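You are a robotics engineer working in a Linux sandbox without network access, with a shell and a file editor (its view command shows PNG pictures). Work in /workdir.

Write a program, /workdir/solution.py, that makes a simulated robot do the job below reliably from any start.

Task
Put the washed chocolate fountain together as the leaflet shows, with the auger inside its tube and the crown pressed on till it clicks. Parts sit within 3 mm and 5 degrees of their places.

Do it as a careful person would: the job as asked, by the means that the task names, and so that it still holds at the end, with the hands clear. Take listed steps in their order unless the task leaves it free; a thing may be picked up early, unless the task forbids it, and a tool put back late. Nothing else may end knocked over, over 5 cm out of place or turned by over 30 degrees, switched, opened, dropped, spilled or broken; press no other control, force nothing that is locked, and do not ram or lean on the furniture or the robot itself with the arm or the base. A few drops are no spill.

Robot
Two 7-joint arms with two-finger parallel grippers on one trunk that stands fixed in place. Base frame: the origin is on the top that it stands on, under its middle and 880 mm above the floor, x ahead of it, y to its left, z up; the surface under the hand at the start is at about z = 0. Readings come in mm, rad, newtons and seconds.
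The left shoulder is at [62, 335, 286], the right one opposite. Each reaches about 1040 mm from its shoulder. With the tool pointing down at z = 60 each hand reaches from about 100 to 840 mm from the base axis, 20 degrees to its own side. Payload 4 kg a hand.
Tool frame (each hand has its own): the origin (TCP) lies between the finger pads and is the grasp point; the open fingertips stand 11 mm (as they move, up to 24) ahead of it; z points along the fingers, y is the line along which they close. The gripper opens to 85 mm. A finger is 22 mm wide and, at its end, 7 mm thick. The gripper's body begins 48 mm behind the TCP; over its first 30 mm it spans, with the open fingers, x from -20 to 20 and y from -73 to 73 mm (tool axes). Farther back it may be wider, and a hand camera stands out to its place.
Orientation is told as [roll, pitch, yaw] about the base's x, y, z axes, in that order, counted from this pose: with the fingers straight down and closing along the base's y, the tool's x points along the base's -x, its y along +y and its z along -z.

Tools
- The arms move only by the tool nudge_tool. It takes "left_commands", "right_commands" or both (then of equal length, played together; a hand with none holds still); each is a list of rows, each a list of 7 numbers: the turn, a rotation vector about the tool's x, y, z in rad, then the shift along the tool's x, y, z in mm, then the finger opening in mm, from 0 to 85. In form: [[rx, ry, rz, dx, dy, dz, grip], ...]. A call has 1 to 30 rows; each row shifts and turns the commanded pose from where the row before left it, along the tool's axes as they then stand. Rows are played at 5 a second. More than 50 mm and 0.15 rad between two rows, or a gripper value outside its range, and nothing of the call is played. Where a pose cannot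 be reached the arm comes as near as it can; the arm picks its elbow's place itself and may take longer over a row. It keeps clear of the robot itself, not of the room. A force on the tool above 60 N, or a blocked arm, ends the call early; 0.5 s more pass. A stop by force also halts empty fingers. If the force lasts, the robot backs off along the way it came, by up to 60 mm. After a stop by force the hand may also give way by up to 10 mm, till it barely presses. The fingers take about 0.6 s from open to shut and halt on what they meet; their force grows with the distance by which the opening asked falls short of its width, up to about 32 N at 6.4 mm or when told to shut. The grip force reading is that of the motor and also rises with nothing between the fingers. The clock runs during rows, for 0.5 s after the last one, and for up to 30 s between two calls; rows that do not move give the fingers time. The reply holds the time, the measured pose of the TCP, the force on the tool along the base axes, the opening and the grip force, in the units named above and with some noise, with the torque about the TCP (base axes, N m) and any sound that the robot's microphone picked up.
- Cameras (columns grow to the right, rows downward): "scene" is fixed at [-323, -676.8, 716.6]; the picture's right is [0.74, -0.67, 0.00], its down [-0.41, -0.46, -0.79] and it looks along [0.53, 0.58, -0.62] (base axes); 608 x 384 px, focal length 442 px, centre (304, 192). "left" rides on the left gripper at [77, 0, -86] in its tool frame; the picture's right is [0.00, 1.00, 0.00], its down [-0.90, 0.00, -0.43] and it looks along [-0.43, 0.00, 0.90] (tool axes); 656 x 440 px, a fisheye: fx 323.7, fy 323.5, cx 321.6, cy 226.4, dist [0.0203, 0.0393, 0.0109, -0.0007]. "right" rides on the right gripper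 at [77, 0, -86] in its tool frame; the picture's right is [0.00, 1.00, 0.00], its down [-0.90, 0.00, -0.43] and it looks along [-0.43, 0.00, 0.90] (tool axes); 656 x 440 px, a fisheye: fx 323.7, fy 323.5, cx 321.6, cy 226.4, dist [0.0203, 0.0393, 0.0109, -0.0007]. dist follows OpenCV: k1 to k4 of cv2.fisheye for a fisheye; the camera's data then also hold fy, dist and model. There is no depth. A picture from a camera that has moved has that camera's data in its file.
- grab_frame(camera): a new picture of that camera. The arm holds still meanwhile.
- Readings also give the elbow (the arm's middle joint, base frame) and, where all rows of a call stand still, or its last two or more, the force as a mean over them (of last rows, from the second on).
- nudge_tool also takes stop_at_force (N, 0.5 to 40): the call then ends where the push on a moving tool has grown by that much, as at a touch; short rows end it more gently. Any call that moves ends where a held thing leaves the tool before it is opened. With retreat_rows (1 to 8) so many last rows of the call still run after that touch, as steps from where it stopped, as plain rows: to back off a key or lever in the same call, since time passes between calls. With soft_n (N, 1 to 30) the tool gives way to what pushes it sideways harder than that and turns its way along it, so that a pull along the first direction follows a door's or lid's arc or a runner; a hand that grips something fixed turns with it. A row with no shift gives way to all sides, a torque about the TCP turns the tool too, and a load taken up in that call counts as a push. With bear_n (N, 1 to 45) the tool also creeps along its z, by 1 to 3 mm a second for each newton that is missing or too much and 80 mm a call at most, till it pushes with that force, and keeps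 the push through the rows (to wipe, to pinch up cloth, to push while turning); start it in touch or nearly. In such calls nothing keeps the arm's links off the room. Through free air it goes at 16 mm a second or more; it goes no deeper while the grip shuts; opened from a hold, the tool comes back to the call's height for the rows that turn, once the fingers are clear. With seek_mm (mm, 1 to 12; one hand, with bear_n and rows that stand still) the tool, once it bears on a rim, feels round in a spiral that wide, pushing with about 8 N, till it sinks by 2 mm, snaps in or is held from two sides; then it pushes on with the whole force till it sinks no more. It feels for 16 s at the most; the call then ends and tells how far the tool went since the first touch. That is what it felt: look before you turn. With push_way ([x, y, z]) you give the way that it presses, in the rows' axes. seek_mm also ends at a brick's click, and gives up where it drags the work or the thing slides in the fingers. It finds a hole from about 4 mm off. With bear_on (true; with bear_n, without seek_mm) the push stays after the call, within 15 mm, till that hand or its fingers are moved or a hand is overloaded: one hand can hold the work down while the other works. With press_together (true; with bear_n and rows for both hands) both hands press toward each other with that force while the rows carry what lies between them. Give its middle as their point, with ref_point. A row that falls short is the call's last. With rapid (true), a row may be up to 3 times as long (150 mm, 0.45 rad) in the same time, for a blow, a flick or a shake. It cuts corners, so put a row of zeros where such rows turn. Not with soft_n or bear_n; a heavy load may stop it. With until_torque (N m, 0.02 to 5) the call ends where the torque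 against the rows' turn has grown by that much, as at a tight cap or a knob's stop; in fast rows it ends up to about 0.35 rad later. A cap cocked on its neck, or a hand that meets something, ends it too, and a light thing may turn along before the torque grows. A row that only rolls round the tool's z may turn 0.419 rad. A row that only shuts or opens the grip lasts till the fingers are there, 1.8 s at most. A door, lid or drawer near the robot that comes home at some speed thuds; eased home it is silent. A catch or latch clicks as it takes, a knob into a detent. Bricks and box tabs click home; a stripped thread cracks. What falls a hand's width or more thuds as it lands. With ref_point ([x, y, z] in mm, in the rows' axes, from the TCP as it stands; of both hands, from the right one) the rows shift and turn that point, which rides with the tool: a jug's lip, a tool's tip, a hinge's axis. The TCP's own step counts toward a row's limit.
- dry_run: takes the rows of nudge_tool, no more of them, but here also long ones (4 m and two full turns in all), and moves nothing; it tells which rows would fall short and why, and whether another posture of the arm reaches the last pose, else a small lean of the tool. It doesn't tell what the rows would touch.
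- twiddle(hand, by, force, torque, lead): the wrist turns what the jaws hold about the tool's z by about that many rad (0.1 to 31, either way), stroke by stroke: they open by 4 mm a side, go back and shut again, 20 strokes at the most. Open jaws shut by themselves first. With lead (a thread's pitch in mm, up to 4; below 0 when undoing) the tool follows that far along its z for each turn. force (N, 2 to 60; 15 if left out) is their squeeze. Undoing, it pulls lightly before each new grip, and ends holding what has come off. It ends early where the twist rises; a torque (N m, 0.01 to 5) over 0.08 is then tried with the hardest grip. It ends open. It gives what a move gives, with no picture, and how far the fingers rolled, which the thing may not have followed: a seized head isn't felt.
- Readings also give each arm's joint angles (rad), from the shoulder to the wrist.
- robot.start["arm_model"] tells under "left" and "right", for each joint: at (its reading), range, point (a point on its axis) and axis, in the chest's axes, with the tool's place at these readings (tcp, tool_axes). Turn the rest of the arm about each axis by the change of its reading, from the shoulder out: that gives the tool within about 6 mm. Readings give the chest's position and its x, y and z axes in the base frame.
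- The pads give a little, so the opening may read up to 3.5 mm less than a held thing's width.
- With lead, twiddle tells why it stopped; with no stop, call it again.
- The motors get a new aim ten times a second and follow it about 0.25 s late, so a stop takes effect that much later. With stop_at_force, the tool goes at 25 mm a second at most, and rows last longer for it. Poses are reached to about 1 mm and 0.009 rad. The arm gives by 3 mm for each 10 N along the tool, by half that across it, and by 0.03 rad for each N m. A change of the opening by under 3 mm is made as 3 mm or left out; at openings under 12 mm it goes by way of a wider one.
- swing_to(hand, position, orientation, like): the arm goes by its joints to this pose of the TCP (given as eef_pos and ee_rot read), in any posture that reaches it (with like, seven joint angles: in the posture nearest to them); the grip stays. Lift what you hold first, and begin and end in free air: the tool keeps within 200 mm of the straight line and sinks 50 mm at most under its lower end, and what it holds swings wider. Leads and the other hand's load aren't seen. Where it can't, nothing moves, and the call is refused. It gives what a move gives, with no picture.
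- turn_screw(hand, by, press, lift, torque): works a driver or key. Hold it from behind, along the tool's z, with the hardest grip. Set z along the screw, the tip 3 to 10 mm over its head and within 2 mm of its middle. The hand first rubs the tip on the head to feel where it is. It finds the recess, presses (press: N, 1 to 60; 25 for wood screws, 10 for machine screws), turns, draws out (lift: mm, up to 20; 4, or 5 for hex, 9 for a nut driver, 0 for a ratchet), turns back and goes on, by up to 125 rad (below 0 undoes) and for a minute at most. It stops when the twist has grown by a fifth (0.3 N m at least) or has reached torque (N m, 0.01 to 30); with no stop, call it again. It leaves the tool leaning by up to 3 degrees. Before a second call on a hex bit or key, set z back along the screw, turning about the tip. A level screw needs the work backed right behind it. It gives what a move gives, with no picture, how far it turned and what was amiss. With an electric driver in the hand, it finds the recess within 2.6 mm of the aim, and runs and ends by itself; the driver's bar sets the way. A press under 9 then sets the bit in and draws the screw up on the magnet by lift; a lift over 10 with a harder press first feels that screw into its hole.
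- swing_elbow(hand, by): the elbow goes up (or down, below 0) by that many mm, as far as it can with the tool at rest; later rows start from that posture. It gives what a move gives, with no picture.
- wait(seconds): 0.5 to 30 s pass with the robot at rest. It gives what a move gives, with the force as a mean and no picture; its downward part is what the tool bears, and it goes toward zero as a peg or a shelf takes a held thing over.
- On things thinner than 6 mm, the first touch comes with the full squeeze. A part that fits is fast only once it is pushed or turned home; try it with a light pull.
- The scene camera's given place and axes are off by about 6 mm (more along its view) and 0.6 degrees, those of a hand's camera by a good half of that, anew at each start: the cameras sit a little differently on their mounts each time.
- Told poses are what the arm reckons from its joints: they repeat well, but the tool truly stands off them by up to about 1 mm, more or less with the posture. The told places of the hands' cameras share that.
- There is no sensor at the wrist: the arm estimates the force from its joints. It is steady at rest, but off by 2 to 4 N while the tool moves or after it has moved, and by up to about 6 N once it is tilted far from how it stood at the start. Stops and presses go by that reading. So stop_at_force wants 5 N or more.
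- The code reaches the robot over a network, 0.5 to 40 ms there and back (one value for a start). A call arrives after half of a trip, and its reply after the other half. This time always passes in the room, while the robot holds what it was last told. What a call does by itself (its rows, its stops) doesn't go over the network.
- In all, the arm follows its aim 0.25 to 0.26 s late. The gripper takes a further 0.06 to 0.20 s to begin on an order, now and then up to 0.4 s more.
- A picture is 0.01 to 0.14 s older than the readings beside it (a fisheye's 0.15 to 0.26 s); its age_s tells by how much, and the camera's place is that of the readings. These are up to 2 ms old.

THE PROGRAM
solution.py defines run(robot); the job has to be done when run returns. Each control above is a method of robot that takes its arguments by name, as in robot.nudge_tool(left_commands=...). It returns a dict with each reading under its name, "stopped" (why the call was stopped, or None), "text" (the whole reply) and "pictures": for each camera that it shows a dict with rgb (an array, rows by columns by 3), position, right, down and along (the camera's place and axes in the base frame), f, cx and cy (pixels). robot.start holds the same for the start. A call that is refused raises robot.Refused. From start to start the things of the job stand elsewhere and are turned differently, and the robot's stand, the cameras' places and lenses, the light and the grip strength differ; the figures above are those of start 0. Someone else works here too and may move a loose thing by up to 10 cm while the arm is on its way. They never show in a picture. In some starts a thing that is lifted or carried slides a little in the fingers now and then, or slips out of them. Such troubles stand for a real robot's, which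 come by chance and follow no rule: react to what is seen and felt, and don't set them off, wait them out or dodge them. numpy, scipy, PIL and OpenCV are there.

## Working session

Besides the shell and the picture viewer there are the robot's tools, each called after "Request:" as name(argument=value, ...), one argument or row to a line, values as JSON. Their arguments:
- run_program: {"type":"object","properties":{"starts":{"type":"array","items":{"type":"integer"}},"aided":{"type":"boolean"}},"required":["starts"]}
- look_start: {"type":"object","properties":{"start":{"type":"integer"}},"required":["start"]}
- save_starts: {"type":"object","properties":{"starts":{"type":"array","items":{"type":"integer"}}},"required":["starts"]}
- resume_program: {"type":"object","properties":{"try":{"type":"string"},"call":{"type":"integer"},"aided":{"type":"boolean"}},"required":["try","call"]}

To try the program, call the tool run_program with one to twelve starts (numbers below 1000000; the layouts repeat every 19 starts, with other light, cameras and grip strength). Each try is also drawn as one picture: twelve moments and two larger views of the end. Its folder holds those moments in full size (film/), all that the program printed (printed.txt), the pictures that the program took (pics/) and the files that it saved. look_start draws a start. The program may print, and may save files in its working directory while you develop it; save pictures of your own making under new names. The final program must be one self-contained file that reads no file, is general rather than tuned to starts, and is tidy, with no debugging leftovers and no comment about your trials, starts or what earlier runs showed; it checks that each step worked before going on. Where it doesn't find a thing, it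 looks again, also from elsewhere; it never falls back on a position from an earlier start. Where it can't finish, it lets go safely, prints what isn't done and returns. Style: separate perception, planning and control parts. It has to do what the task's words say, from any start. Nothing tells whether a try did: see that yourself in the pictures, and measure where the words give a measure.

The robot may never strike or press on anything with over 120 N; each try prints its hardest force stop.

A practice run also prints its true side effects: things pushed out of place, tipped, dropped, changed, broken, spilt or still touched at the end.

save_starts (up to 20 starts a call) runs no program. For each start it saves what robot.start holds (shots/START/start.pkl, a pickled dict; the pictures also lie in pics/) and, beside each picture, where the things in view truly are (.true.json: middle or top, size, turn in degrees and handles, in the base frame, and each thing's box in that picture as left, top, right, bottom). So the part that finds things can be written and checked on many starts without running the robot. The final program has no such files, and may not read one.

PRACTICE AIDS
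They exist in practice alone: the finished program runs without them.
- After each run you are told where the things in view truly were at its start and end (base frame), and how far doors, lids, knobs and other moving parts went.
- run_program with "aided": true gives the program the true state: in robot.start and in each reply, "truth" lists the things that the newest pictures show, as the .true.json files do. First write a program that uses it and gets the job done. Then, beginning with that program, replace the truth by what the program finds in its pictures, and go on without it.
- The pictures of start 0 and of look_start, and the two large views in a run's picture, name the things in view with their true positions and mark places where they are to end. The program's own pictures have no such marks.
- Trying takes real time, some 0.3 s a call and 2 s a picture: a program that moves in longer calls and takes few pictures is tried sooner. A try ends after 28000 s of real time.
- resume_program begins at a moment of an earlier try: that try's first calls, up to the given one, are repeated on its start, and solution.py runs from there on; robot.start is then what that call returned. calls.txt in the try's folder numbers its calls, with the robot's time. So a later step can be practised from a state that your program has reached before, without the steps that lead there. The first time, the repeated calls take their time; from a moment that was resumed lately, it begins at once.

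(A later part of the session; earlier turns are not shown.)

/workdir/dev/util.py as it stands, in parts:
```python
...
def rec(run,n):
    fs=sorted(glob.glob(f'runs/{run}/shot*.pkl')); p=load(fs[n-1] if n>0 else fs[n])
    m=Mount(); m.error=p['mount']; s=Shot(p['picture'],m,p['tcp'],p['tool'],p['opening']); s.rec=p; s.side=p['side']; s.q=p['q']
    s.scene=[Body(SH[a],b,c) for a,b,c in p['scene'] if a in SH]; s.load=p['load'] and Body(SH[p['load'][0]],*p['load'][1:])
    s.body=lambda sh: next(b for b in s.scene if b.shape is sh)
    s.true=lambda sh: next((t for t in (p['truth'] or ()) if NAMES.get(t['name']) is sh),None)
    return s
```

```bash
cd /workdir && cat src/60_hand.py src/62_arms.py src/64_scout.py
```

```text
# ======================================================================================
# Control
# ======================================================================================

class Trouble(Exception):
    """A step did not go as planned; the job looks again and tries it anew."""


class NoWay(Trouble):
    """An arm cannot get to where it was to go."""


class Hand:
    """One arm with its gripper and camera."""

    def __init__(self, robot, side):
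        self.robot, self.side = robot, side
        start = robot.start
        self.chain = Chain(start["arm_model"][side], np.array(start["chest position"]),
                           np.array(start["chest axes"]))
        self.sign = np.sign(self.chain.shoulder[1])
        self.mount = Mount()
        self.load = None                             # the part that it holds, in the tool frame
        self.parked = False
        self.heard_click = False
        self._read(start)
        self.grip = float(np.clip(self.opening, 0, 85))

    def _read(self, reply):
        self.reply = reply
        sounds = " ".join(line for line in reply["text"].splitlines() if line.startswith("heard"))
        self.heard_click |= "snap" in sounds or "click" in sounds
        if self.side + "_eef_pos" in reply:
            self.tcp = np.array(reply[self.side + "_eef_pos"], float)
            self.tool = Rotation.from_euler("xyz", reply[self.side + "_ee_rot"]).as_matrix() @ TOOL_DOWN
            self.q = np.array(reply[self.side + "_joint angles"], float)
            self.force = np.array(reply[self.side + "_contact_force"], float)  #dbg
            self.opening = float(reply[self.side + "_opening"])

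    def _call(self, control, **arguments):
        """Call one of the robot's controls; gives why it was stopped, or None."""
        try:
            self._read(getattr(self.robot, control)(**arguments))
        except self.robot.Refused as refusal:
            raise NoWay(f"the {self.side} arm refused a move: {refusal}") from None
        if self.slipped:
            raise Trouble(f"the {self.load.shape.name} slipped out of the {self.side} hand")
        return self.reply.get("stopped")

    @property
    def slipped(self):
        return bool(self.load) and abs(self.opening - self.load.shape.width) > 9

    @property
    def carried(self):
        return self.load.moved(self.tool, self.tcp)

    @property
    def balls(self):
        return np.vstack([hand_balls(self.opening), *([load_balls(self.load)] if self.load else [])])

    @property
    def fingertips(self):
        half = self.opening / 2 + 4
        return self.tcp + np.array([[0, y, fingertip(self.opening) - 3] for y in (-half, half)]) @ self.tool.T

    def outline(self, q):
        """Balls that cover the whole arm in a posture."""
        tcp, tool, points, _ = self.chain.forward(q)
        on_tool = placed_balls(self.balls, tcp, tool)
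        return np.vstack([on_tool[on_tool[:, 3] > 11], arm_balls(points)])

    def rows(self, poses, length=40.0, angle=0.145):
        rows, now = [], (self.tcp, self.tool)
        for pose in poses:
            for step in steps_between(now, pose, length, angle):
                twist, shift = turn_vector(now[1].T @ step[1]), now[1].T @ (step[0] - now[0])
                rows.append([*map(float, twist), *map(float, shift), self.grip])
                now = step
        return rows

    def play(self, rows, **options):
        """Play rows; gives why they were stopped, or None."""
        for first in range(0, len(rows), 30):
            stopped = self._call("nudge_tool", **{self.side + "_commands": rows[first:first + 30]}, **options)
            if stopped:
                return stopped
        return None

    def move(self, *poses, length=40.0):
        """Straight moves through free air."""
        stopped = self.play(self.rows(poses, length))
        if stopped:
            raise Trouble(f"the {self.side} hand was stopped: {stopped}")
        if norm(self.tcp - poses[-1][0]) > 12:
            raise NoWay(f"the {self.side} hand fell short of its aim")

    def shift(self, by):
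        self.move((self.tcp + by, self.tool), length=25.0)

    def touch(self, pose, length):
        """Go toward a pose in rows of this length till the tool meets something; gives whether it did."""
        stopped = self.play(self.rows([pose], length), stop_at_force=6.0)
        if stopped and "changed by as much" not in stopped:
            raise Trouble(f"the {self.side} hand was stopped: {stopped}")
        return bool(stopped)

    def feel(self, shift, length):
        start = self.tcp  #dbg
        met = self.touch((self.tcp + shift, self.tool), length)
        note('feel', shift, '->', self.tcp - start, 'F', self.force, met)  #dbg
        return met

    def ease_down(self, tcp, tool):
        """Come down on a pose in short steps, averaging out how far the arm strays from its aim."""
        met = self.touch((tcp + 6 * UP, tool), 4.0)
        for step, height in enumerate((6, 4, 2), start=2):
            miss, twist = tcp + height * UP - self.tcp, turn_vector(tool @ self.tool.T)
            met = met or self.touch((self.tcp + miss / step - 2 * UP, turn(twist / step) @ self.tool), 4.0)
        note('ease', self.tcp - tcp, np.degrees(turn_vector(self.tool @ tool.T)), met)  #dbg
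        return met

    def press(self, force):
        """Push straight down with this force for a moment, then ease off."""
        self.play([[0.0] * 6 + [self.grip]] * 7, bear_n=force, push_way=(-UP @ self.tool).tolist())
        note('pressed', force, self.force, self.heard_click)  #dbg

    def rise(self, height):
        """Go straight up till the hand and its load are above this height."""
        tcp, tool = raised(self.tcp, self.tool, self.balls, height)
        if tcp[2] > self.tcp[2] + 1:
            self.move((self.tcp + UP * min(24, tcp[2] - self.tcp[2]) / 2, tool), (tcp, tool), length=24.0)

        self.grip = float(opening)
        self.play([[0.0] * 6 + [self.grip]] * 2)

    def swing(self, goal):
        """Go by the joints to a posture, in short swings that keep to the straight joint move."""
        start = self.q
        count = int(np.ceil((np.abs(goal - start) / [1.5, 0.8, 1.5, 0.8, 1.5, 1.0, 3.0]).max()))
        for q in np.linspace(start, goal, count + 1)[1:]:
            tcp, tool = self.chain.forward(q)[:2]
            angles = Rotation.from_matrix(tool @ TOOL_DOWN).as_euler("xyz")
            stopped = self._call("swing_to", hand=self.side, position=tcp.tolist(), orientation=angles.tolist(),
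                                 like=q.tolist())
            if stopped:
                raise Trouble(f"the {self.side} arm was stopped: {stopped}")

    def travel(self, room, goals):
        """Go through free air to the first of these postures that a way leads to; gives its index."""
        self.parked = False
        for index, goal in enumerate(goals[:8]):
            try:
                for via in room.route(self.q, goal, self.balls) or ():
                    poses = room.glide(self.q, via, self.balls)
                    if poses:
                        self.move(*poses, length=48.0)
                    if np.abs(self.q - via).max() > 0.6 or not poses:
                        self.swing(via)
                    if np.array_equal(via, goal):
                        return index
            except NoWay:
                continue
        raise NoWay(f"the {self.side} arm found no way to its aim")

    def shoot(self):
        """A picture from the hand's camera, once the arm has come to rest."""
        time.sleep(0.35)
        self._call("grab_frame", camera=self.side)
        return Shot(self.reply["pictures"][self.side], self.mount, self.tcp, self.tool, self.opening)


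class Arms:
    """Both arms: one works while the other waits at its own end of the counter."""

    def __init__(self, robot, scene):
        self.scene = scene
        self.hands = [Hand(robot, "left"), Hand(robot, "right")]

    def other(self, hand):
        return self.hands[hand is self.hands[0]]

    def room(self, hand, shape=None):
        """The room of a hand that is to deal with this part."""
        other = self.other(hand)
        shape = shape or (hand.load and hand.load.shape)
        return Room(hand.chain, self.scene.bodies, other.outline(other.q), self.scene.floor(shape))

    def cleared_room(self, hand, shape):
        """The same, as it will be once the other arm is parked."""
        room, other = self.room(hand, shape), self.other(hand)
        if not other.parked:
            for q in plan_parking(self.room(other), other.q, other.balls)[:1]:
                room.other_arm = other.outline(q)
        return room

    def draw_back(self):
        """Bring the hands out from under the shelf."""
        for hand in self.hands:
            if hand.tcp[0] > 270:
                hand.move((np.r_[270, hand.tcp[1:]], hand.tool))

    def lift(self, hand):
        """Go straight up to where a hand and its load are free to travel."""
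        hand.rise(self.room(hand).lift_height(hand.tcp))

    def park(self, hand):
        if not hand.parked:
            room = self.room(hand)
            hand.travel(room, plan_parking(room, hand.q, hand.balls))
            hand.parked = True

    def use(self, hand, shape=None):
        """Clear the way for a hand; gives its room."""
        self.park(self.other(hand))
        return self.room(hand, shape)

    def look(self, target, distance, azimuth=None, slant=0.1, hand=None):
        """A shot of the target by this hand, or else by the nearer empty one; None if out of reach."""
        hand = hand or min(self.hands, key=lambda h: (bool(h.load), -h.sign * target[1]))
        room = replace(self.use(hand), floor=Room.ABOVE_ALL)
        try:
            hand.rise(room.travel_height)
            hand.travel(room, plan_view(room, hand.q, hand.balls, np.asarray(target, float), distance, azimuth, slant))
        except NoWay:
            return None
        return hand.shoot()

    def looks(self, target, distance, azimuths, slant=0.1, hand=None):
        return list(filter(None, (self.look(target, distance, azimuth, slant, hand) for azimuth in azimuths)))


class Scout:
    """Moves the cameras about to find things, and keeps the scene up to date."""

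    FAR, CLOSE = 400.0, 290.0

    def __init__(self, arms, scene):
        self.arms, self.scene = arms, scene
        self.surveyed = False
        self.turns = itertools.cycle((0.9, -0.9, 0.0, 1.6, -0.5))    # each new sweep looks from elsewhere

    def sweep(self, hand, turned=0.0):
        """Shots that cover a hand's half of the counter."""
        shots = [self.arms.look((300, y * hand.sign, 0), self.FAR, (azimuth + turned) * hand.sign, hand=hand)
                 for y, azimuth in ((520, 0.4), (340, 0.0), (130, -0.3))]
        return list(filter(None, shots))

    def calibrate(self, hand, base, shots):
        """Look at the motor base from two sides, and learn from it how the hand's camera sits."""
        shots += self.arms.looks(base.middle, self.CLOSE, hand.sign * np.array([-1.7, 0.4]), hand=hand)
        return fit([base], [resting_prior(base)], shots, (7, 6, 5) + COARSE, calibrate=True)[0]

    def find_base(self):
        """Sweep the counter with both hands and find the motor base; gives the shots."""
        shots = []
        for turned, (first, second) in ((0.0, self.arms.hands), (0.9, self.arms.hands[::-1])):
            shots += self.sweep(first, turned)
            for guess in guesses(attitudes(BASE, False)[:1], [Overhead(shot) for shot in shots], COUNTER, 2):
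                base = self.calibrate(first, guess, shots)
                note('base', guess.score, base)  #dbg
                if base.score > LIKELY:
                    shots += self.sweep(second, turned)
                    self.scene.stack = [self.calibrate(second, base, shots)]
                    return shots
                for hand in self.arms.hands:
                    hand.mount.error = np.zeros(6)
        raise Trouble("the motor base was not found")

    def survey(self):
        """Find everything, and learn how the cameras sit."""
        shots = self.find_base()
        overheads = [Overhead(shot) for shot in shots]
        for shape in (BOWL, LARGE, MIDDLE, SMALL, CROWN, COLLAR):
            self.choose(shape, find(shape, shots, overheads, self.scene.bodies))
        bodies = self.scene.bodies
        priors = [resting_prior(body) if levelled(body) else near(body, 10, 4, 0.15) for body in bodies]
        base, *loose = fit(bodies, priors, shots, (2.5, 2) + FINE, calibrate=True)
        self.scene.stack, self.scene.loose = [base], {body.shape: body for body in loose}
        note('calibrated', base, *loose, *[hand.mount.error * [1, 1, 1, 57, 57, 57] for hand in self.arms.hands])  #dbg
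        overheads = [Overhead(shot) for shot in shots]
        self.scene.crockery = find_beaker(shots, overheads, self.scene.bodies)
        note('beaker', *self.scene.crockery)  #dbg
        for shape in (TUBE, AUGER):
            self.choose(shape, find(shape, shots, overheads, self.scene.bodies))

    def choose(self, shape, candidates):
        """Take one of these for the part, after a closer look if in doubt; gives whether it did."""
        note('candidates', *candidates[:3])  #dbg
        rivals = [body for body in candidates[:3] if body.score > max(0.2, 0.68 * candidates[0].score)]
        if rivals and rivals[0].score > (SURE if rivals[1:] else LIKELY + 0.05):
            self.scene.lay(rivals[0])
            return True
        found = []
        for body in rivals:
            if all(other.score < SURE and norm(other.middle - body.middle) > 40 for other in found):
                shots = self.arms.looks(body.middle, self.CLOSE, (-0.8, 0.8), 0.3)
                found += find(shape, shots, [Overhead(shot) for shot in shots], self.scene.others(shape),
                              around(body.middle, 80))[:1]
                note('  closer', *found)  #dbg
        found = [body for body in found if body.score > LIKELY]
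        if found:
            self.scene.lay(max(found, key=lambda b: b.score))
        return bool(found)

    def catch_up(self):
        """Find whatever is not yet known, or is no longer where it was seen."""
        scene = self.scene
        if not scene.stack:
            self.arms.draw_back()
            self.survey()
        if BASE in scene.mislaid:
            self.search_fountain()
            del scene.mislaid[BASE]
        for shape, last_seen in list(scene.mislaid.items()):
            self.search(shape, last_seen)
        if not self.surveyed:                       # it was stood to dry beside the auger
            scene.loose[TUBE], self.surveyed = right_way_up(scene.loose[TUBE], scene.loose[AUGER]), True
            note('way up', scene.loose[TUBE], scene.loose[TUBE].axis)  #dbg

    def search(self, shape, last_seen):
        """Find a part anew: first near where it was last seen, then all over the counter."""
        note('SEARCH', shape.name, last_seen)  #dbg

        def among(shots, area):
            overheads = [Overhead(shot) for shot in shots]
            return self.choose(shape, find(shape, shots, overheads, self.scene.others(shape), area))

        if last_seen:
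            spot = last_seen.middle * [1, 1, 0]
            if shape is self.scene.unfitted[0] and norm(spot - self.scene.stack[0].foot) < 60:
                if self.see_on_site(shape, self.arms.looks(self.scene.site(shape).at(shape.seat + shape.height / 2),
                                                           self.CLOSE, (-0.8, 0.8), 0.5)):
                    return
            if among(self.arms.looks(spot, self.FAR, (-0.7, 0.7)), around(spot, 200)):
                return
        side = last_seen.middle[1] if last_seen else 0
        turned = next(self.turns)
        for hand in sorted(self.arms.hands, key=lambda h: -h.sign * side):
            if among(self.sweep(hand, turned), COUNTER):
                return
        raise Trouble(f"the {shape.name} was not found")

    def search_fountain(self):
        """Find the fountain anew, near where it stood."""
        stack = self.scene.stack
        marker = stack[:2][-1]
        shots = self.arms.looks(marker.middle, self.FAR, (-0.7, 0.7))
        rough = guesses([Body(marker.shape, marker.foot * UP)], [Overhead(shot) for shot in shots],
                        around(marker.foot, 160), 3)
        shifts = [(body.foot - marker.foot) * [1, 1, 0] for body in rough]
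        found = [fit([body], [resting_prior(body)], shots, COARSE, [b.shifted(shift) for b in stack if b is not marker])[0]
                 for body, shift in zip(rough, shifts)]
        note('fountain', *found)  #dbg
        best = max(found, key=lambda b: b.score, default=None)
        if not best or best.score < LIKELY:
            raise Trouble("the fountain was not found")
        stack[:] = [body.shifted((best.foot - marker.foot) * [1, 1, 0]) for body in stack]

    def see_loose(self, body, shots):
        """Learn from the shots, the newest last, just where a loose part is; gives its pose."""
        others = self.scene.others(body.shape)
        seen = refine(body, shots, others)
        note('seen', seen, seen.middle - body.middle)  #dbg
        if seen.score < 0.28 or norm(seen.middle - body.middle) > 12 or not still_there(seen, shots[-1], others):
            raise Trouble(f"the {body.shape.name} is not where it was")
        self.scene.lay(seen)
        return seen

    def see_load(self, hand):
        """Take a shot and learn from it how the hand holds its part; gives the shot."""
        shot, carried = hand.shoot(), hand.carried
        seen = find_held(carried, shot)
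        note('load', seen, 'change', (seen.foot - carried.foot) @ hand.tool, np.degrees((seen.axis - carried.axis) @ hand.tool))  #dbg
        if seen.score > 0.25:
            hand.load = seen.in_tool(hand.tcp, hand.tool)
        shot.carried = [hand.carried]
        return shot

    def see_stack(self, shots, guide):
        """Learn from shots just where the fountain and its guiding part stand."""
        stack = self.scene.stack
        marker = stack[:2][-1]
        seen, = fit([marker], [near(marker, 10, 0.7, 0.003)], shots, (6, 5) + COARSE, self.scene.others(marker.shape))
        note('marker', seen, seen.foot - marker.foot)  #dbg
        if seen.score < 0.25:
            self.scene.mislay(BASE)
            raise Trouble("the fountain is not where it was")
        stack[:] = [body.shifted((seen.foot - marker.foot) * [1, 1, 0]) for body in stack]
        index = [body.shape for body in stack].index(guide)
        seen, = fit([stack[index]], [near(stack[index], 2, 0.7, 0.008)], shots, COARSE[2:], self.scene.others(guide))
        note('guide', seen, seen.top - stack[index].top)  #dbg
        if seen.score > 0.25:
            stack[index] = Body(guide, np.r_[seen.top[:2], guide.seat])

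    def see_on_site(self, shape, shots, caught_too=True):
        """Learn from shots whether a part is on its seat, or caught above it; gives whether it is."""
        site = self.scene.site(shape)
        seen = find_on_site(shape, site, shots)
        note('ON SITE', seen, seen.foot - site.foot, site.holds(seen))  #dbg
        if seen.score > LIKELY - 0.05 and site.holds(seen):
            self.scene.seat(shape)
        elif seen.score > LIKELY + 0.05 and caught_too:
            self.scene.lay(seen)
        else:
            return False
        return True
```

```bash
cd /workdir && cat src/70_job.py dev/dbg.py dev/util.py dev/ed.py dev/sum.sh dev/mkres.py
```

```text
SEARCH_STEPS = [np.zeros(3)] * 2 + [r * heading(2.4 * k) for k, r in enumerate(np.linspace(0.8, 2.6, 14))]


class Job:
    """Puts the fountain together, part by part."""

    MOST_STEPS = 20                                  # spent on one part before the job is given up

    def __init__(self, robot):
        self.scene = Scene()
        self.arms = Arms(robot, self.scene)
        self.scout = Scout(self.arms, self.scene)
        self.taken_from = {}
        self.presses = 0
        self.crown_clicked = self.tube_has_lain = self.tube_upside_down = False

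    def plan(self, body, sites):
        """The first of the sites that a part can be brought to, the best hand for it and its ways."""
        for site in sites:
            plans = []
            for hand in sorted(self.arms.hands, key=lambda h: -h.sign * body.middle[1]):
                if not plans or plans[0][0] > 1.8:
                    ways = plan_pick(self.arms.cleared_room(hand, body.shape), hand.q, body, site)
                    if ways:
                        plans.append((ways[0][0] + 0.6 * (hand.sign * body.middle[1] < 0), site, hand, ways))
            if plans:
                return min(plans, key=lambda plan: plan[0])[1:]
        self.scene.snags.clear()
        raise NoWay(f"neither hand can take the {body.shape.name}")

    def pick(self, shape, sites):
        """Take a loose part so that it can be put on one of the sites, and lift it; gives hand and site."""
        try:
            site, hand, ways = self.plan(self.scene.loose[shape], sites)
            self.grip(shape, hand, ways)
        except Trouble:
            self.scene.mislay(shape)
            raise
        body = self.scene.loose.pop(shape)
        held = body.in_tool(hand.tcp, hand.tool)
        hand.load = Body(shape, held.foot * [1, 0, 1], unit(held.axis * [1, 0, 1]))
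        self.taken_from.setdefault(shape, body.middle * [1, 1, 0])
        self.scene.snags.clear()
        self.arms.lift(hand)
        return hand, site

    def grip(self, shape, hand, ways):
        """Close in on a loose part, looking at it twice on the way, and shut the fingers on it."""
        room = self.arms.use(hand, shape)
        hand.set_grip(shape.width + SPARE_OPENING)
        cost, _, grasp = ways[hand.travel(room, [way[1] for way in ways])]
        note('PICK', shape.name, hand.side, 'cost', cost, 'lean', grasp.lean, 'depth', grasp.depth, 'toward', grasp.toward)  #dbg
        shots = []
        for back in grasp.stand_offs:
            hand.move(grasp.pose(back), length=30.0)
            shots.append(hand.shoot())
            grasp.body = self.scout.see_loose(grasp.body, shots)
        hand.move(grasp.pose(back - 3))
        tcp, tool = grasp.pose()
        if hand.feel(tcp - hand.tcp, 5.0) and norm(hand.tcp - tcp) > 5:
            self.scene.snags += [Body(SNAG, tip - 8 * UP) for tip in hand.fingertips]
            raise Trouble(f"the fingers met something on their way to the {shape.name}")
        note('at grip', (hand.tcp - tcp) @ tool)  #dbg
        if norm(hand.tcp - tcp) > 1.0:
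            hand.move((tcp, tool))
        hand.set_grip(0)
        note('gripped', hand.opening, hand.force, (hand.tcp - tcp) @ tool)  #dbg
        if abs(hand.opening - shape.width) > 4:
            hand.set_grip(shape.width + SPARE_OPENING)
            raise Trouble(f"the fingers did not close on the {shape.name}")

    def carry(self, hand):
        """Bring a held part over the fountain, looking at the fountain on the way."""
        shape = hand.load.shape
        shot = self.scout.see_load(hand)
        room, site = self.arms.use(hand), self.scene.site(shape)
        for aside in side_steps(shot, hand.load, site.above(room), self.scene.in_stack(shape.guide))[:40]:
            goals, costs = plan_placing(room, hand.q, hand.load, site, aside)
            if len(goals):
                break
        note('CARRY aside', aside, costs[:1])  #dbg
        hand.travel(room, goals)
        self.scout.see_stack([self.scout.see_load(hand)], shape.guide)
        hand.move(carrying_pose(hand.load, self.scene.site(shape).above(room), hand.tool), length=25.0)

    def lower(self, hand, site):
        """Lower a held part onto its site, feeling round for the way in where it catches."""
        shape, height = hand.load.shape, site.entry
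        hand.move(carrying_pose(hand.load, site.at(height + 14), hand.tool), length=25.0)
        for count, step in enumerate(SEARCH_STEPS):
            met = False
            if count % 4 == 0 or count == 1:
                self.scout.see_load(hand)
                met = hand.ease_down(*carrying_pose(hand.load, site.at(height + 3) + step, hand.tool))
            else:
                hand.shift(step - SEARCH_STEPS[count - 1])
            lowest = lowest_reach(hand.load, site)
            end = lowest - 4 * (lowest < site.foot[2] + 1)
            for level, length in ((max(height - 6, end), 2.0), (end + 12, 5.0), (end, 2.0)):
                left = hand.carried.foot[2] - level
                met = met or left > 1 and hand.feel(-left * UP, length)
            height = hand.carried.foot[2]
            note('LOWERED', shape.name, 'step', step, 'foot', hand.carried.foot - site.foot, 'lowest', lowest - site.foot[2])  #dbg
            if height < lowest + shape.slack + 0.4 * count or shape is CROWN and hand.heard_click:
                return
            if height > site.entry + 2:              # nothing stands that high: the part has slid down
                hand.load, height = hand.load.shifted((site.entry + 1 - height) * UP @ hand.tool), site.entry + 1
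            hand.shift(4 * UP)
        raise Trouble(f"the {shape.name} did not go onto its place")

    def let_go(self, hand):
        shape, hand.load = hand.load.shape, None
        hand.set_grip(shape.width + SPARE_OPENING)

    def spare_sites(self, body, lying=False):
        """Places on the counter for a part, best first: a long one is stood there, or else laid down."""
        shape = body.shape
        if shape.height < 2 * shape.radius and shape in self.taken_from:
            return [Site(self.taken_from[shape], 22.0, [])]
        near_to = np.array([280.0, np.clip(body.middle[1], -280, 280), 0.0])
        if self.scene.in_stack(AUGER):
            near_to = (near_to + self.taken_from[BOWL]) / 2
        sites = []
        for shot in self.arms.looks(near_to, Scout.FAR, (None,)):
            for radius, count in ((shape.radius, 0 if lying else 4), (LYING.radius - 8, 3)):
                spots = free_spots(shot, self.scene.bodies, radius, near_to)
                note('spots', radius, *spots[:count])  #dbg
                sites += [Site(spot, 12.0, [], lying=radius > shape.radius) for spot in spots[:count]]
        if not sites:
            raise NoWay(f"there is no place to put the {shape.name} down")
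        return sites

    def set_down(self, hand, sites):
        """Put a held part on the first of these places on the counter that the hand can reach."""
        self.scout.see_load(hand)
        room = self.arms.use(hand)
        for site in sites:
            goals, _ = plan_placing(room, hand.q, hand.load, site)
            if len(goals):
                break
        hand.travel(room, goals)
        self.scout.see_load(hand)
        held = site.standing(hand.load)
        hand.move(carrying_pose(held, site.at(site.entry + 18), hand.tool), length=25.0)
        if not hand.ease_down(*carrying_pose(held, site.at(site.entry), hand.tool)):
            hand.feel(-(site.entry + 8) * UP, 2.0)
        self.scene.loose[hand.load.shape] = levelled(hand.carried) or hand.carried
        note('SET DOWN', self.scene.loose[hand.load.shape])  #dbg
        self.let_go(hand)
        self.arms.lift(hand)

    def put_aside(self, shape, lying=False):
        hand, site = self.pick(shape, self.spare_sites(self.scene.loose[shape], lying))
        self.set_down(hand, [site])

    def take_apart(self):
        """One step toward turning the tube over: take the top part off; in the end lay the tube down."""
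        scene = self.scene
        body = scene.loose_on_fountain()
        if not body and scene.in_stack(TUBE):
            body = scene.stack.pop()
            scene.loose[body.shape] = body
        if body:
            self.put_aside(body.shape)
            return
        if scene.loose[TUBE].tilt < 1:
            self.put_aside(TUBE, lying=True)
        scene.loose[TUBE], self.tube_upside_down = scene.loose[TUBE].flipped(), False

    def fit_part(self, shape):
        """Fetch a part, put it on the fountain and see that it is home."""
        hand = next((hand for hand in self.arms.hands if hand.load), None)
        hand = hand or self.pick(shape, [self.scene.site(shape)])[0]
        self.carry(hand)
        site = self.scene.site(shape)
        hand.heard_click = False
        self.lower(hand, site)
        if shape is CROWN:
            hand.press(14.0)
            self.crown_clicked = hand.heard_click
        self.scene.mislay(shape, hand.carried)
        self.let_go(hand)
        hand.rise(max(self.scene.floor(shape) + 18, site.entry + 18, shape.seat + shape.height + 25))
        if shape is AUGER:                           # it shows faintly from here; its touch has told
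            self.scene.seat(shape)
        else:
            self.scout.see_on_site(shape, [hand.shoot()], caught_too=False)

    def press_crown(self):
        """Press the crown home with the fingertips on its rim."""
        site = self.scene.site(CROWN)
        opening = 2 * CROWN.radius - 10
        under_tips = Body(CROWN, (fingertip(opening) + CROWN.height) * UP, -UP)
        for hand in sorted(self.arms.hands, key=lambda h: h.parked):
            room = self.arms.use(hand)
            goals, _ = plan_placing(room.without(CROWN), hand.q, under_tips, site, -15 * UP)
            if len(goals):
                break
        hand.set_grip(opening)
        hand.travel(room, goals)
        self.scout.see_stack([hand.shoot()], CROWN)
        site = replace(site, foot=self.scene.in_stack(CROWN).foot)
        hand.heard_click = False
        if not hand.ease_down(*carrying_pose(under_tips, site.at(site.entry), hand.tool)):
            hand.feel(-(site.entry - CROWN.seat + 4) * UP, 2.0)
        hand.press(36.0)
        self.crown_clicked = hand.heard_click
        hand.play(hand.rows([(hand.tcp + 8 * UP, hand.tool)]))
        hand.rise(site.entry + CROWN.height + 25)
        self.presses += 1
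        # The crown clicks onto one end of the tube alone, and a fallen tube may have been stood wrongly.
        self.tube_upside_down = self.tube_has_lain and self.presses == 2 and not self.crown_clicked

    def recover(self, keep=None):
        """After a trouble: see what the hands still hold, get clear, and set down all but `keep`."""
        for hand in self.arms.hands:
            if hand.load:
                with suppress(Trouble):
                    hand.set_grip(0)
                if hand.slipped:
                    self.scene.mislay(hand.load.shape, hand.carried)
                    self.let_go(hand)
            self.arms.lift(hand)
        for hand in self.arms.hands:
            if hand.load and hand.load.shape is not keep:
                self.set_down(hand, self.spare_sites(hand.carried))

    def step(self):
        """Do the next thing that is to be done."""
        scene = self.scene
        if scene.mislaid or not self.scout.surveyed:
            self.scout.catch_up()
        elif self.tube_upside_down:
            self.take_apart()
        elif not scene.unfitted:
            self.press_crown()
        elif fallen := scene.fallen_on(scene.unfitted[0]):
            self.tube_has_lain |= fallen[0] is TUBE
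            self.put_aside(fallen[0])
        else:
            self.fit_part(scene.unfitted[0])

    def work(self):
        """Do the job; after each trouble, get clear, look again and try anew."""
        steps, setbacks, troubled = Counter(), Counter(), False
        while self.scene.unfitted or not self.crown_clicked and self.presses < 4:
            shape = next(iter(self.scene.unfitted), None)
            steps[shape] += 1
            if steps[shape] > self.MOST_STEPS:
                return
            try:
                if troubled:
                    self.recover(keep=shape if setbacks[shape] % 2 and not self.tube_upside_down else None)
                troubled = False
                self.step()
            except Trouble as trouble:
                note('TROUBLE', trouble)  #dbg
                print("Trouble:", trouble)
                setbacks[shape] += 1
                troubled = True

    def finish(self):
        """Leave the hands empty and clear of the fountain, and tell what is not done."""
        for step in (self.recover, self.put_down_anywhere, *(partial(self.arms.park, h) for h in self.arms.hands)):
            try:
                step()
            except Trouble as trouble:
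                print("Trouble:", trouble)
        undone = [f"the {shape.name} is not fitted" for shape in self.scene.unfitted]
        undone += [] if self.crown_clicked else ["the crown has not clicked home"]
        print("Not done: " + "; ".join(undone) if undone else "The fountain is put together.")

    def put_down_anywhere(self):
        """Lower whatever is still held onto what lies under it, and let go."""
        for hand in self.arms.hands:
            if hand.load:
                hand.feel(-min(hand.carried.foot[2], hand.carried.top[2]) * UP, 5.0)
                self.let_go(hand)
                hand.rise(Room.ABOVE_ALL)


def run(robot):
    job = Job(robot)
    job.work()
    job.finish()

import pickle, traceback
np.set_printoptions(precision=1,suppress=True,linewidth=300)
_n=[0]; _log=open('log.txt','a'); _truth={}; _held={}; _now=[0.]; _w0=time.time()
_NAMES={BASE:'fountain motor base',BOWL:'fountain bowl',AUGER:'fountain auger',TUBE:'fountain tube',COLLAR:'spacer collar',LARGE:'large fountain tier',MIDDLE:'middle fountain tier',SMALL:'small fountain tier',CROWN:'fountain crown',BEAKER:'beaker'}
def _fmt(a):
    if isinstance(a,Body):
        t=_truth.get(_NAMES.get(a.shape)); e=''
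        if t: e=' err'+_fmt(a.middle-t['centre'])+(f" T{t['tilt']}" if t['tilt'] else '')
        return f"<{a.shape.name[:3]} {a.score:.2f} {_fmt(a.middle)} t{np.degrees(a.tilt):.1f}{e}>"
    if isinstance(a,np.ndarray): return '['+','.join(f'{x:.1f}' for x in a.ravel())+']'
    if isinstance(a,float): return f'{a:.2f}'
    return str(a)
def note(*a):
    _log.write(f'{_now[0]:.0f} '+' '.join(map(_fmt,a))+'\n'); _log.flush()
_shoot=Hand.shoot
def _dshoot(self):
    s=_shoot(self); _n[0]+=1
    pickle.dump(dict(picture=s.picture,side=self.side,tcp=self.tcp,tool=self.tool,opening=self.opening,q=self.q,mount=self.mount.error.copy(),truth=self.reply.get('truth'),time=_now[0],load=self.load and (self.load.shape.name,self.load.foot,self.load.axis),scene=[(b.shape.name,b.foot,b.axis) for b in _scene[0].bodies] if _scene else []),open(f'shot{_n[0]:03d}.pkl','wb'))
    note(f'  shot {_n[0]} {self.side} wall {time.time()-_w0:.0f}')
    return s
Hand.shoot=_dshoot
_scene=[]
_sinit=Scene.__init__
def _dsinit(self): _sinit(self); _scene[:]=[self]
Scene.__init__=_dsinit
def notes(reply):
    return [l[:170] for l in reply['text'].split('\n') if not any(l.startswith(k) for k in ('left_','right_','chest','time_s','hardest press','stops so far')) and 'allow a turn' not in l and 'changed by as much' not in l]
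_read=Hand._read
def _dread(self,reply):
    _read(self,reply); _now[0]=reply.get('time_s',_now[0])
    for t in reply.get('truth') or ():
        o=_truth.get(t['name']); sc=_scene[0] if _scene else None
        if self.load: _held[_NAMES[self.load.shape]]=True
        if o and norm(np.array(o['centre'])-t['centre'])>4 and not _held.get(t['name']): note('  MOVED',t['name'],o['centre'],t['centre'],'T',o['tilt'],t['tilt'])
        if not (self.load and _NAMES[self.load.shape]==t['name']): _held[t['name']]=False
        _truth[t['name']]=t
    n=[l for l in notes(reply) if 'picture' not in l and l.strip()]
    if n: note('  !',n)
Hand._read=_dread
_swing=Hand.swing
def _dswing(self,goal):
    t=_now[0]; q=self.q
    try: _swing(self,goal)
    except Trouble as e: note('  swing trouble',e,'from',q,'to',goal); raise
    note(f'  swing {self.side} {np.abs(goal-q).max():.2f} rad {_now[0]-t:.1f}s')
Hand.swing=_dswing
_travel=Hand.travel
def _dtravel(self,room,goals):
    t=_now[0]; w=time.time(); q=self.q
    try: i=_travel(self,room,goals)
    except Trouble as e: note('  travel trouble',e,len(goals),'from',q); raise
    note(f'  travel {self.side} #{i} {np.abs(self.q-q).max():.2f} rad {_now[0]-t:.1f}s tcp',self.tcp,'q',self.q,'qerr',np.abs(self.q-goals[i]).max())
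    return i
Hand.travel=_dtravel
_run=run
def run(robot):
    try: _run(robot)
    except Exception: note('CRASH',traceback.format_exc()[-900:]); print('CRASH',traceback.format_exc().strip().split('\n')[-1][-90:])
    note('END wall',time.time()-_w0)
import sys; sys.path.insert(0,'/workdir'); sys.path.insert(0,'/workdir/dev')
import pickle,glob,json
from lib import *
import lib
from mont import mont
import truth as TR
np.set_printoptions(precision=2,suppress=True,linewidth=200)
NAMES={'fountain motor base':BASE,'fountain bowl':BOWL,'fountain auger':AUGER,'fountain tube':TUBE,'spacer collar':COLLAR,'large fountain tier':LARGE,'middle fountain tier':MIDDLE,'small fountain tier':SMALL,'fountain crown':CROWN}
def load(f): return pickle.load(open(f,'rb'))
def tbody(t):
    sh=NAMES[t['name']]; c=np.array(t['centre'],float)
    ax=UP.copy()
    if t['tilt']>60:
        a=np.radians(t['yaw']-90); tl=np.radians(t['tilt']); ax=heading(a)*np.sin(tl)+UP*np.cos(tl)
    b=Body(sh,c-ax*sh.height/2,ax)
    if t['tilt']==0: b.foot[2]=t['foot_top_z'][0]
    return b
def overlay(shot,bodies,centre=None,half=None,size=400,others=(),raw=False):
    img=np.ascontiguousarray(shot.picture['rgb'][...,::-1])
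    if centre is None: u0=np.zeros(2); k=size/img.shape[1]; out=cv2.resize(img,None,fx=k,fy=k,interpolation=cv2.INTER_CUBIC); off=(k-1)/2
    else:
        c=shot.project(np.array(centre,float)); h=half*324/norm(centre-shot.eye); k=size/(2*h); u0=c-h; off=0
        out=cv2.warpAffine(img,np.array([[k,0,-u0[0]*k],[0,k,-u0[1]*k]]),(size,size),flags=cv2.INTER_CUBIC)
    if not raw:
      for b in bodies:
        s=Sighting(b,shot,[o for o in list(bodies)+list(others) if o is not b])
        if len(s.points)==0: continue
        w,_,miss,wt=s.match(b,np.zeros(3),0.8)
        for p,q in zip((shot.project(w)-u0)*k+off,wt):
            cv2.circle(out,(int(p[0]*8),int(p[1]*8)),8,(0,255,0) if q>0.35 else (255,0,255),-1,cv2.LINE_AA,3)
    return out
SH={s.name:s for s in (BASE,BEAKER,*ORDER)}
def chains(st):
    d=load(f'shots/{st%19}/start.pkl')
    return {s:Chain(d['arm_model'][s],np.array(d['chest position']),np.array(d['chest axes'])) for s in ('left','right')}
def rec(run,n):
    fs=sorted(glob.glob(f'runs/{run}/shot*.pkl')); p=load(fs[n-1] if n>0 else fs[n])
    m=Mount(); m.error=p['mount']; s=Shot(p['picture'],m,p['tcp'],p['tool'],p['opening']); s.rec=p; s.side=p['side']; s.q=p['q']
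    s.scene=[Body(SH[a],b,c) for a,b,c in p['scene'] if a in SH]; s.load=p['load'] and Body(SH[p['load'][0]],*p['load'][1:])
    s.body=lambda sh: next(b for b in s.scene if b.shape is sh)
    s.true=lambda sh: next((t for t in (p['truth'] or ()) if NAMES.get(t['name']) is sh),None)
    return s
def sub(f,a,b,n=1):
    f='/workdir/'+f; s=open(f).read(); assert a in s,(f,a); open(f,'w').write(s.replace(a,b) if n==0 else s.replace(a,b,n))
def between(f,a,b,new):
    f='/workdir/'+f; s=open(f).read(); i=s.index(a); j=s.index(b,i) if b else len(s); open(f,'w').write(s[:i]+new+s[j:])
#!/bin/sh
# short digest of runs
for r in "$@"; do echo "== $r"; grep -E "TROUBLE|CRASH|MOVED|SEARCH|SET DOWN|way up|pressed|  ! |END|ON SITE.*False|Error|LOWERED.*step \[[^0]|LOWERED.*step \[0.[^0]" $r/log.txt | cut -c1-${W:-170} | head -${N:-25}; done
"""python dev/mkres.py RUN SHOT body.py -> dev/res.py : restores the program's state of that shot (dev only)"""
import sys,pickle,base64,glob,re
sys.path.insert(0,'/workdir')
run,n,body=sys.argv[1],int(sys.argv[2]),sys.argv[3]
st=int(re.search(r'start(\d+)',run).group(1))
fs=sorted(glob.glob(f'/workdir/runs/{run}/shot*.pkl'))[:n]
recs=[pickle.load(open(f,'rb')) for f in fs]
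mounts={r['side']:r['mount'].tolist() for r in recs}
p=recs[-1]
d=pickle.load(open(f'/workdir/shots/{st%19}/start.pkl','rb'))
import json,numpy as np
am=json.loads(json.dumps(d['arm_model'],default=lambda a:np.asarray(a).tolist()))
out=f'''
_AM={am!r}
_MOUNTS={mounts!r}
_SCENE={[(a,b.tolist(),c.tolist()) for a,b,c in p['scene']]!r}
_LOAD={(p['side'],p['load'] and (p['load'][0],p['load'][1].tolist(),p['load'][2].tolist()))!r}
def restore(robot,nstack):
    robot.start.setdefault('arm_model',_AM)
    job=Job(robot); SH={{s.name:s for s in (BASE,BEAKER,SNAG,*ORDER)}}
    bs=[Body(SH[a],np.array(b),np.array(c)) for a,b,c in _SCENE]
    job.scene.stack=bs[:nstack]; job.scene.loose={{b.shape:b for b in bs[nstack:] if b.shape in ORDER}}; job.scene.crockery=[b for b in bs[nstack:] if b.shape not in ORDER]
    for h in job.arms.hands:
        h.mount.error=np.array(_MOUNTS[h.side]); h.parked=abs(h.tcp[1])>600
        if h.side==_LOAD[0] and _LOAD[1]: h.load=Body(SH[_LOAD[1][0]],np.array(_LOAD[1][1]),np.array(_LOAD[1][2])); h.grip=0.
    return job
'''+open(body).read()+'''
def run(robot):
    try: trial(robot)
    except Exception: note('CRASH',traceback.format_exc()[-900:]); print('CRASH',traceback.format_exc()[-300:])
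'''
open('/workdir/dev/res.py','w').write(out)
```

View /workdir/start0/pics/000_scene.png

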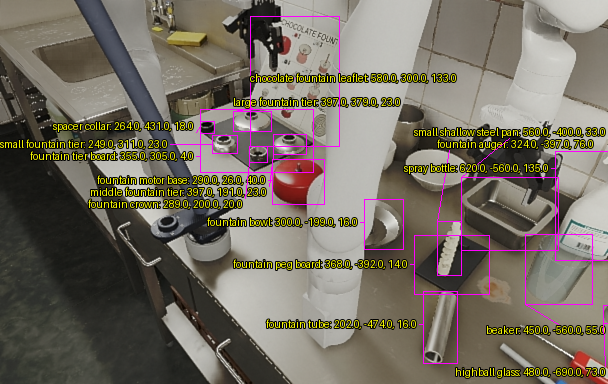

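```bash
cd /workdir && ls runs; for r in runs/016*; do echo == $r; ls $r | tr '\n' ' ' | cut -c1-300; echo; done; grep -vE "travel|swing" runs/016_start8/log.txt | cut -c1-260 | head -70
```

```text
002_start0
003_start0
004_start0
005_start10
006_start10
007_start10
008_start6
009_start11
009_start12
009_start5
009_start7
010_start0
010_start1
010_start10
010_start13
010_start14
010_start16
010_start2
010_start3
010_start4
010_start6
010_start8
010_start9
011_start0
011_start10
011_start4
011_start9
012_start0
012_start10
012_start12
012_start4
013_start12
014_start12
015_start10
015_start11
015_start12
015_start8
016_start10
016_start11
016_start12
016_start8
== runs/016_start10
calls.txt film film.png log.txt pics printed.txt shot001.pkl shot002.pkl shot003.pkl shot004.pkl shot005.pkl shot006.pkl shot007.pkl shot008.pkl shot009.pkl shot010.pkl shot011.pkl shot012.pkl shot013.pkl shot014.pkl shot015.pkl shot016.pkl shot017.pkl shot018.pkl shot019.pkl shot020.pkl shot021.pkl

== runs/016_start11
calls.txt film film.png log.txt pics printed.txt shot001.pkl shot002.pkl shot003.pkl shot004.pkl shot005.pkl shot006.pkl shot007.pkl shot008.pkl shot009.pkl shot010.pkl shot011.pkl shot012.pkl shot013.pkl shot014.pkl shot015.pkl shot016.pkl shot017.pkl shot018.pkl shot019.pkl shot020.pkl shot021.pkl

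== runs/016_start12
calls.txt film film.png log.txt pics printed.txt shot001.pkl shot002.pkl shot003.pkl shot004.pkl shot005.pkl shot006.pkl shot007.pkl shot008.pkl shot009.pkl shot010.pkl shot011.pkl shot012.pkl shot013.pkl shot014.pkl shot015.pkl shot016.pkl shot017.pkl shot018.pkl shot019.pkl shot020.pkl shot021.pkl

== runs/016_start8
calls.txt film film.png log.txt pics printed.txt shot001.pkl shot002.pkl shot003.pkl shot004.pkl shot005.pkl shot006.pkl shot007.pkl shot008.pkl shot009.pkl shot010.pkl shot011.pkl shot012.pkl shot013.pkl shot014.pkl shot015.pkl shot016.pkl shot017.pkl shot018.pkl shot019.pkl shot020.pkl shot021.pkl

10   ! ['taken']
10   shot 1 left wall 13
12   ! ['taken']
12   shot 2 left wall 18
15   ! ['taken']
15   shot 3 left wall 23
22   ! ['taken']
22   shot 4 left wall 34
28   ! ['taken']
28   shot 5 left wall 41
28 base 0.27183023 <mot 0.79 [292.5,107.2,40.0] t0.0 err[0.5,0.2,-0.0]>
41   ! ['taken']
41   shot 6 right wall 56
43   ! ['taken']
43   shot 7 right wall 60
46   ! ['taken']
46   shot 8 right wall 65
50   ! ['taken']
50   shot 9 right wall 70
55   ! ['taken']
55   shot 10 right wall 78
55 candidates <bow 0.60 [346.4,-94.8,16.0] t0.1 err[0.4,0.2,-0.0]> <bow 0.18 [393.3,285.4,24.1] t0.0 err[47.3,380.4,8.1]> <bow 0.15 [275.8,453.5,16.2] t0.0 err[-70.2,548.5,0.2]>
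55 candidates <lar 0.56 [391.6,518.1,21.7] t9.1 err[0.6,0.1,-0.3] T9> <lar 0.37 [392.4,516.9,15.0] t0.0 err[1.4,-1.1,-7.0] T9> <lar 0.22 [389.6,278.7,23.5] t10.1 err[-1.4,-239.3,1.5] T9>
55 candidates <mid 0.62 [391.3,281.6,23.0] t0.0 err[0.3,0.6,0.0]> <mid 0.25 [275.2,449.6,14.8] t0.0 err[-115.8,168.6,-8.2]> <mid 0.21 [270.7,376.7,14.9] t0.0 err[-120.3,95.7,-8.1]>
55 candidates <sma 0.55 [271.4,366.3,23.0] t0.0 err[0.4,0.3,-0.0]> <sma 0.31 [275.3,450.0,14.9] t0.0 err[4.3,84.0,-8.1]> <sma 0.22 [274.6,261.3,22.9] t0.0 err[3.6,-104.7,-0.1]>
55 candidates <cro 0.55 [271.0,261.7,19.5] t0.0 err[-0.0,0.7,-0.5]> <cro 0.27 [275.4,449.6,15.3] t14.8 err[4.4,188.6,-4.7]> <cro 0.16 [332.9,-607.4,11.3] t0.0 err[61.9,-868.4,-8.7]>
55 candidates <spa 0.66 [275.0,450.6,17.9] t0.0 err[0.0,0.6,-0.1]> <spa 0.20 [330.3,-582.5,9.8] t0.0 err[55.3,-1032.5,-8.2]> <spa 0.17 [243.3,-585.8,9.8] t0.0 err[-31.7,-1035.8,-8.2]>
55 calibrated <mot 0.76 [291.5,106.3,39.7] t0.1 err[-0.5,-0.7,-0.3]> <bow 0.61 [345.9,-95.5,16.0] t0.2 err[-0.1,-0.5,-0.0]> <lar 0.63 [392.9,517.6,21.3] t9.6 err[1.9,-0.4,-0.7] T9> <mid 0.66 [391.6,280.7,23.0] t0.1 err[0.6,-0.3,0.0]> <sma 0.61 [272.0,366.1,23.
55 beaker <bea 0.37 [457.3,-479.2,55.1] t0.0 err[0.3,-1.2,0.1]>
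55 candidates <tub 0.43 [365.0,-437.9,16.3] t90.0 err[-1.0,-1.9,0.3] T90> <tub 0.38 [247.2,-639.8,38.9] t77.3 err[-118.8,-203.8,22.9] T90> <tub 0.30 [246.6,-657.7,38.4] t64.5 err[-119.4,-221.7,22.4] T90>
88   ! ['taken']
88   shot 11 right wall 147
94   ! ['taken']
94   shot 12 right wall 154
94   closer <tub 0.30 [372.5,-430.1,37.0] t75.9 err[6.5,5.9,21.0] T90>
101   ! ['taken']
101   shot 13 right wall 161
104   ! ['taken']
104   shot 14 right wall 166
104   closer <tub 0.30 [372.5,-430.1,37.0] t75.9 err[6.5,5.9,21.0] T90> <tub 0.38 [242.5,-639.0,12.3] t98.2 err[-123.5,-203.0,-3.7] T90>
104 candidates <aug 0.38 [241.4,-354.3,75.6] t0.0 err[-1.6,-1.3,-0.4]> <aug 0.37 [295.9,232.9,4.9] t89.4 err[52.9,585.9,-71.1]> <aug 0.32 [331.4,-653.1,11.9] t90.0 err[88.4,-300.1,-64.1]>
129   ! ['taken']
129   shot 15 right wall 202
132   ! ['taken']
132   shot 16 right wall 207
132   closer <aug 0.52 [241.6,-354.3,75.5] t0.0 err[-1.4,-1.3,-0.5]>
132 way up <tub 0.38 [242.5,-639.0,12.3] t81.8 err[-123.5,-203.0,-3.7] T90> [-0.0,-1.0,0.1]
142 PICK bowl right cost 1.96 lean 0.40 depth 25 toward [0.7,-0.7,0.0]
143   ! ['taken']
143   shot 17 right wall 222
143 seen <bow 0.66 [344.9,-95.1,16.2] t0.0 err[-1.1,-0.1,0.2]> [-1.0,0.4,0.2]
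143 still 0.67 of 0.66
145   ! ['taken']
145   shot 18 right wall 225
145 seen <bow 0.64 [344.7,-95.2,16.2] t0.0 err[-1.3,-0.2,0.2]> [-0.2,-0.1,0.0]
145 still 0.60 of 0.64
149 feel [11.7,-13.3,-42.3] -> [11.5,-13.0,-42.5] F [0.3,1.4,0.6] False
149 at grip [-0.4,-0.0,-0.0]
150 gripped 41.20 [0.0,1.2,1.5] [-0.2,0.1,-0.6]
152   ! ['taken']
152   shot 19 right wall 239
152 load <bow 0.52 [342.9,-96.3,189.0] t0.3 err[-2.1,-0.3,1.0]> change [-0.4,1.7,-0.0] [0.1,-0.1,0.1]
152 CARRY aside [-82.8,155.9,-35.4] [0.5]
157   ! ['taken']
157   shot 20 right wall 249
157 load <bow 0.58 [163.5,-20.8,189.6] t0.2 err[-1.5,-0.8,0.6]> change [-0.4,0.0,0.0] [-0.2,0.1,-0.1]
157 marker <mot 0.52 [290.7,105.0,39.7] t0.1 err[-1.3,-2.0,-0.3]> [-0.8,-1.3,-0.1]
157 guide <mot 0.53 [290.7,105.0,39.7] t0.2 err[-1.3,-2.0,-0.3]> [0.0,0.1,-0.1]
161   ! ['taken']
161   shot 21 right wall 261
```

```bash
cd /workdir && cat mont.py truth.py | head -40; cat > dev/v3.py <<'E'
from util import *
ims=[]
for n in (6,7,11,12,13,14):
    s=rec('016_start8',n); ims.append(np.ascontiguousarray(s.picture['rgb'][...,::-1]))
cv2.imwrite('v/a.png',np.vstack([np.hstack(ims[i:i+2]) for i in (0,2,4)]))
E
python3 dev/v3.py; ls shots | tr '\n' ' '
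```

```text
import sys,cv2,numpy as np
def mont(files,out,cols,scale=1.0,labels=None):
    ims=[cv2.imread(f) if isinstance(f,str) else f for f in files]
    ims=[cv2.resize(i,None,fx=scale,fy=scale,interpolation=cv2.INTER_AREA if scale<1 else cv2.INTER_CUBIC) for i in ims]
    h=max(i.shape[0] for i in ims);w=max(i.shape[1] for i in ims)
    rows=(len(ims)+cols-1)//cols
    M=np.zeros((rows*h,cols*w,3),np.uint8)
    for k,i in enumerate(ims):
        r,c=divmod(k,cols);M[r*h:r*h+i.shape[0],c*w:c*w+i.shape[1]]=i
        if labels: cv2.putText(M,str(labels[k]),(c*w+4,r*h+16),0,0.5,(0,255,255),1,cv2.LINE_AA)
    cv2.imwrite(out,M)
if __name__=='__main__':
    mont(sys.argv[4:],sys.argv[1],int(sys.argv[2]),float(sys.argv[3]),[f.split('/')[-1][:-4] for f in sys.argv[4:]])
import json,glob
def things(s):
    T={}
    for c in ['scene','left','right']:
        for t in json.load(open(f'shots/{s}/pics/000_{c}.true.json'))['things']:
            T.setdefault(t['name'],t).setdefault('seen',[]).append(c[0])
    return T
if __name__=='__main__':
  import pickle
  for s in range(19):
    T=things(s)
    d=pickle.load(open(f'shots/{s}/start.pkl','rb'))
    print('==',s,d['left_eef_pos'],d['right_eef_pos'],d['chest position'],d['pictures']['scene']['position'])
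    for n in sorted(T):
        t=T[n]
        if 'fountain' in n or 'spacer' in n:
            print('  ',n.replace('fountain ','').ljust(18),[int(x) for x in t['centre']],[int(x) for x in t['size']],int(t['yaw']),t['tilt'],''.join(t['seen']))
    print('   others:',[(n,[int(x) for x in T[n]['centre']]) for n in T if not('fountain' in n or 'spacer' in n)])
0 1 10 11 12 13 14 15 16 17 18 2 3 4 5 6 7 8 9 
```

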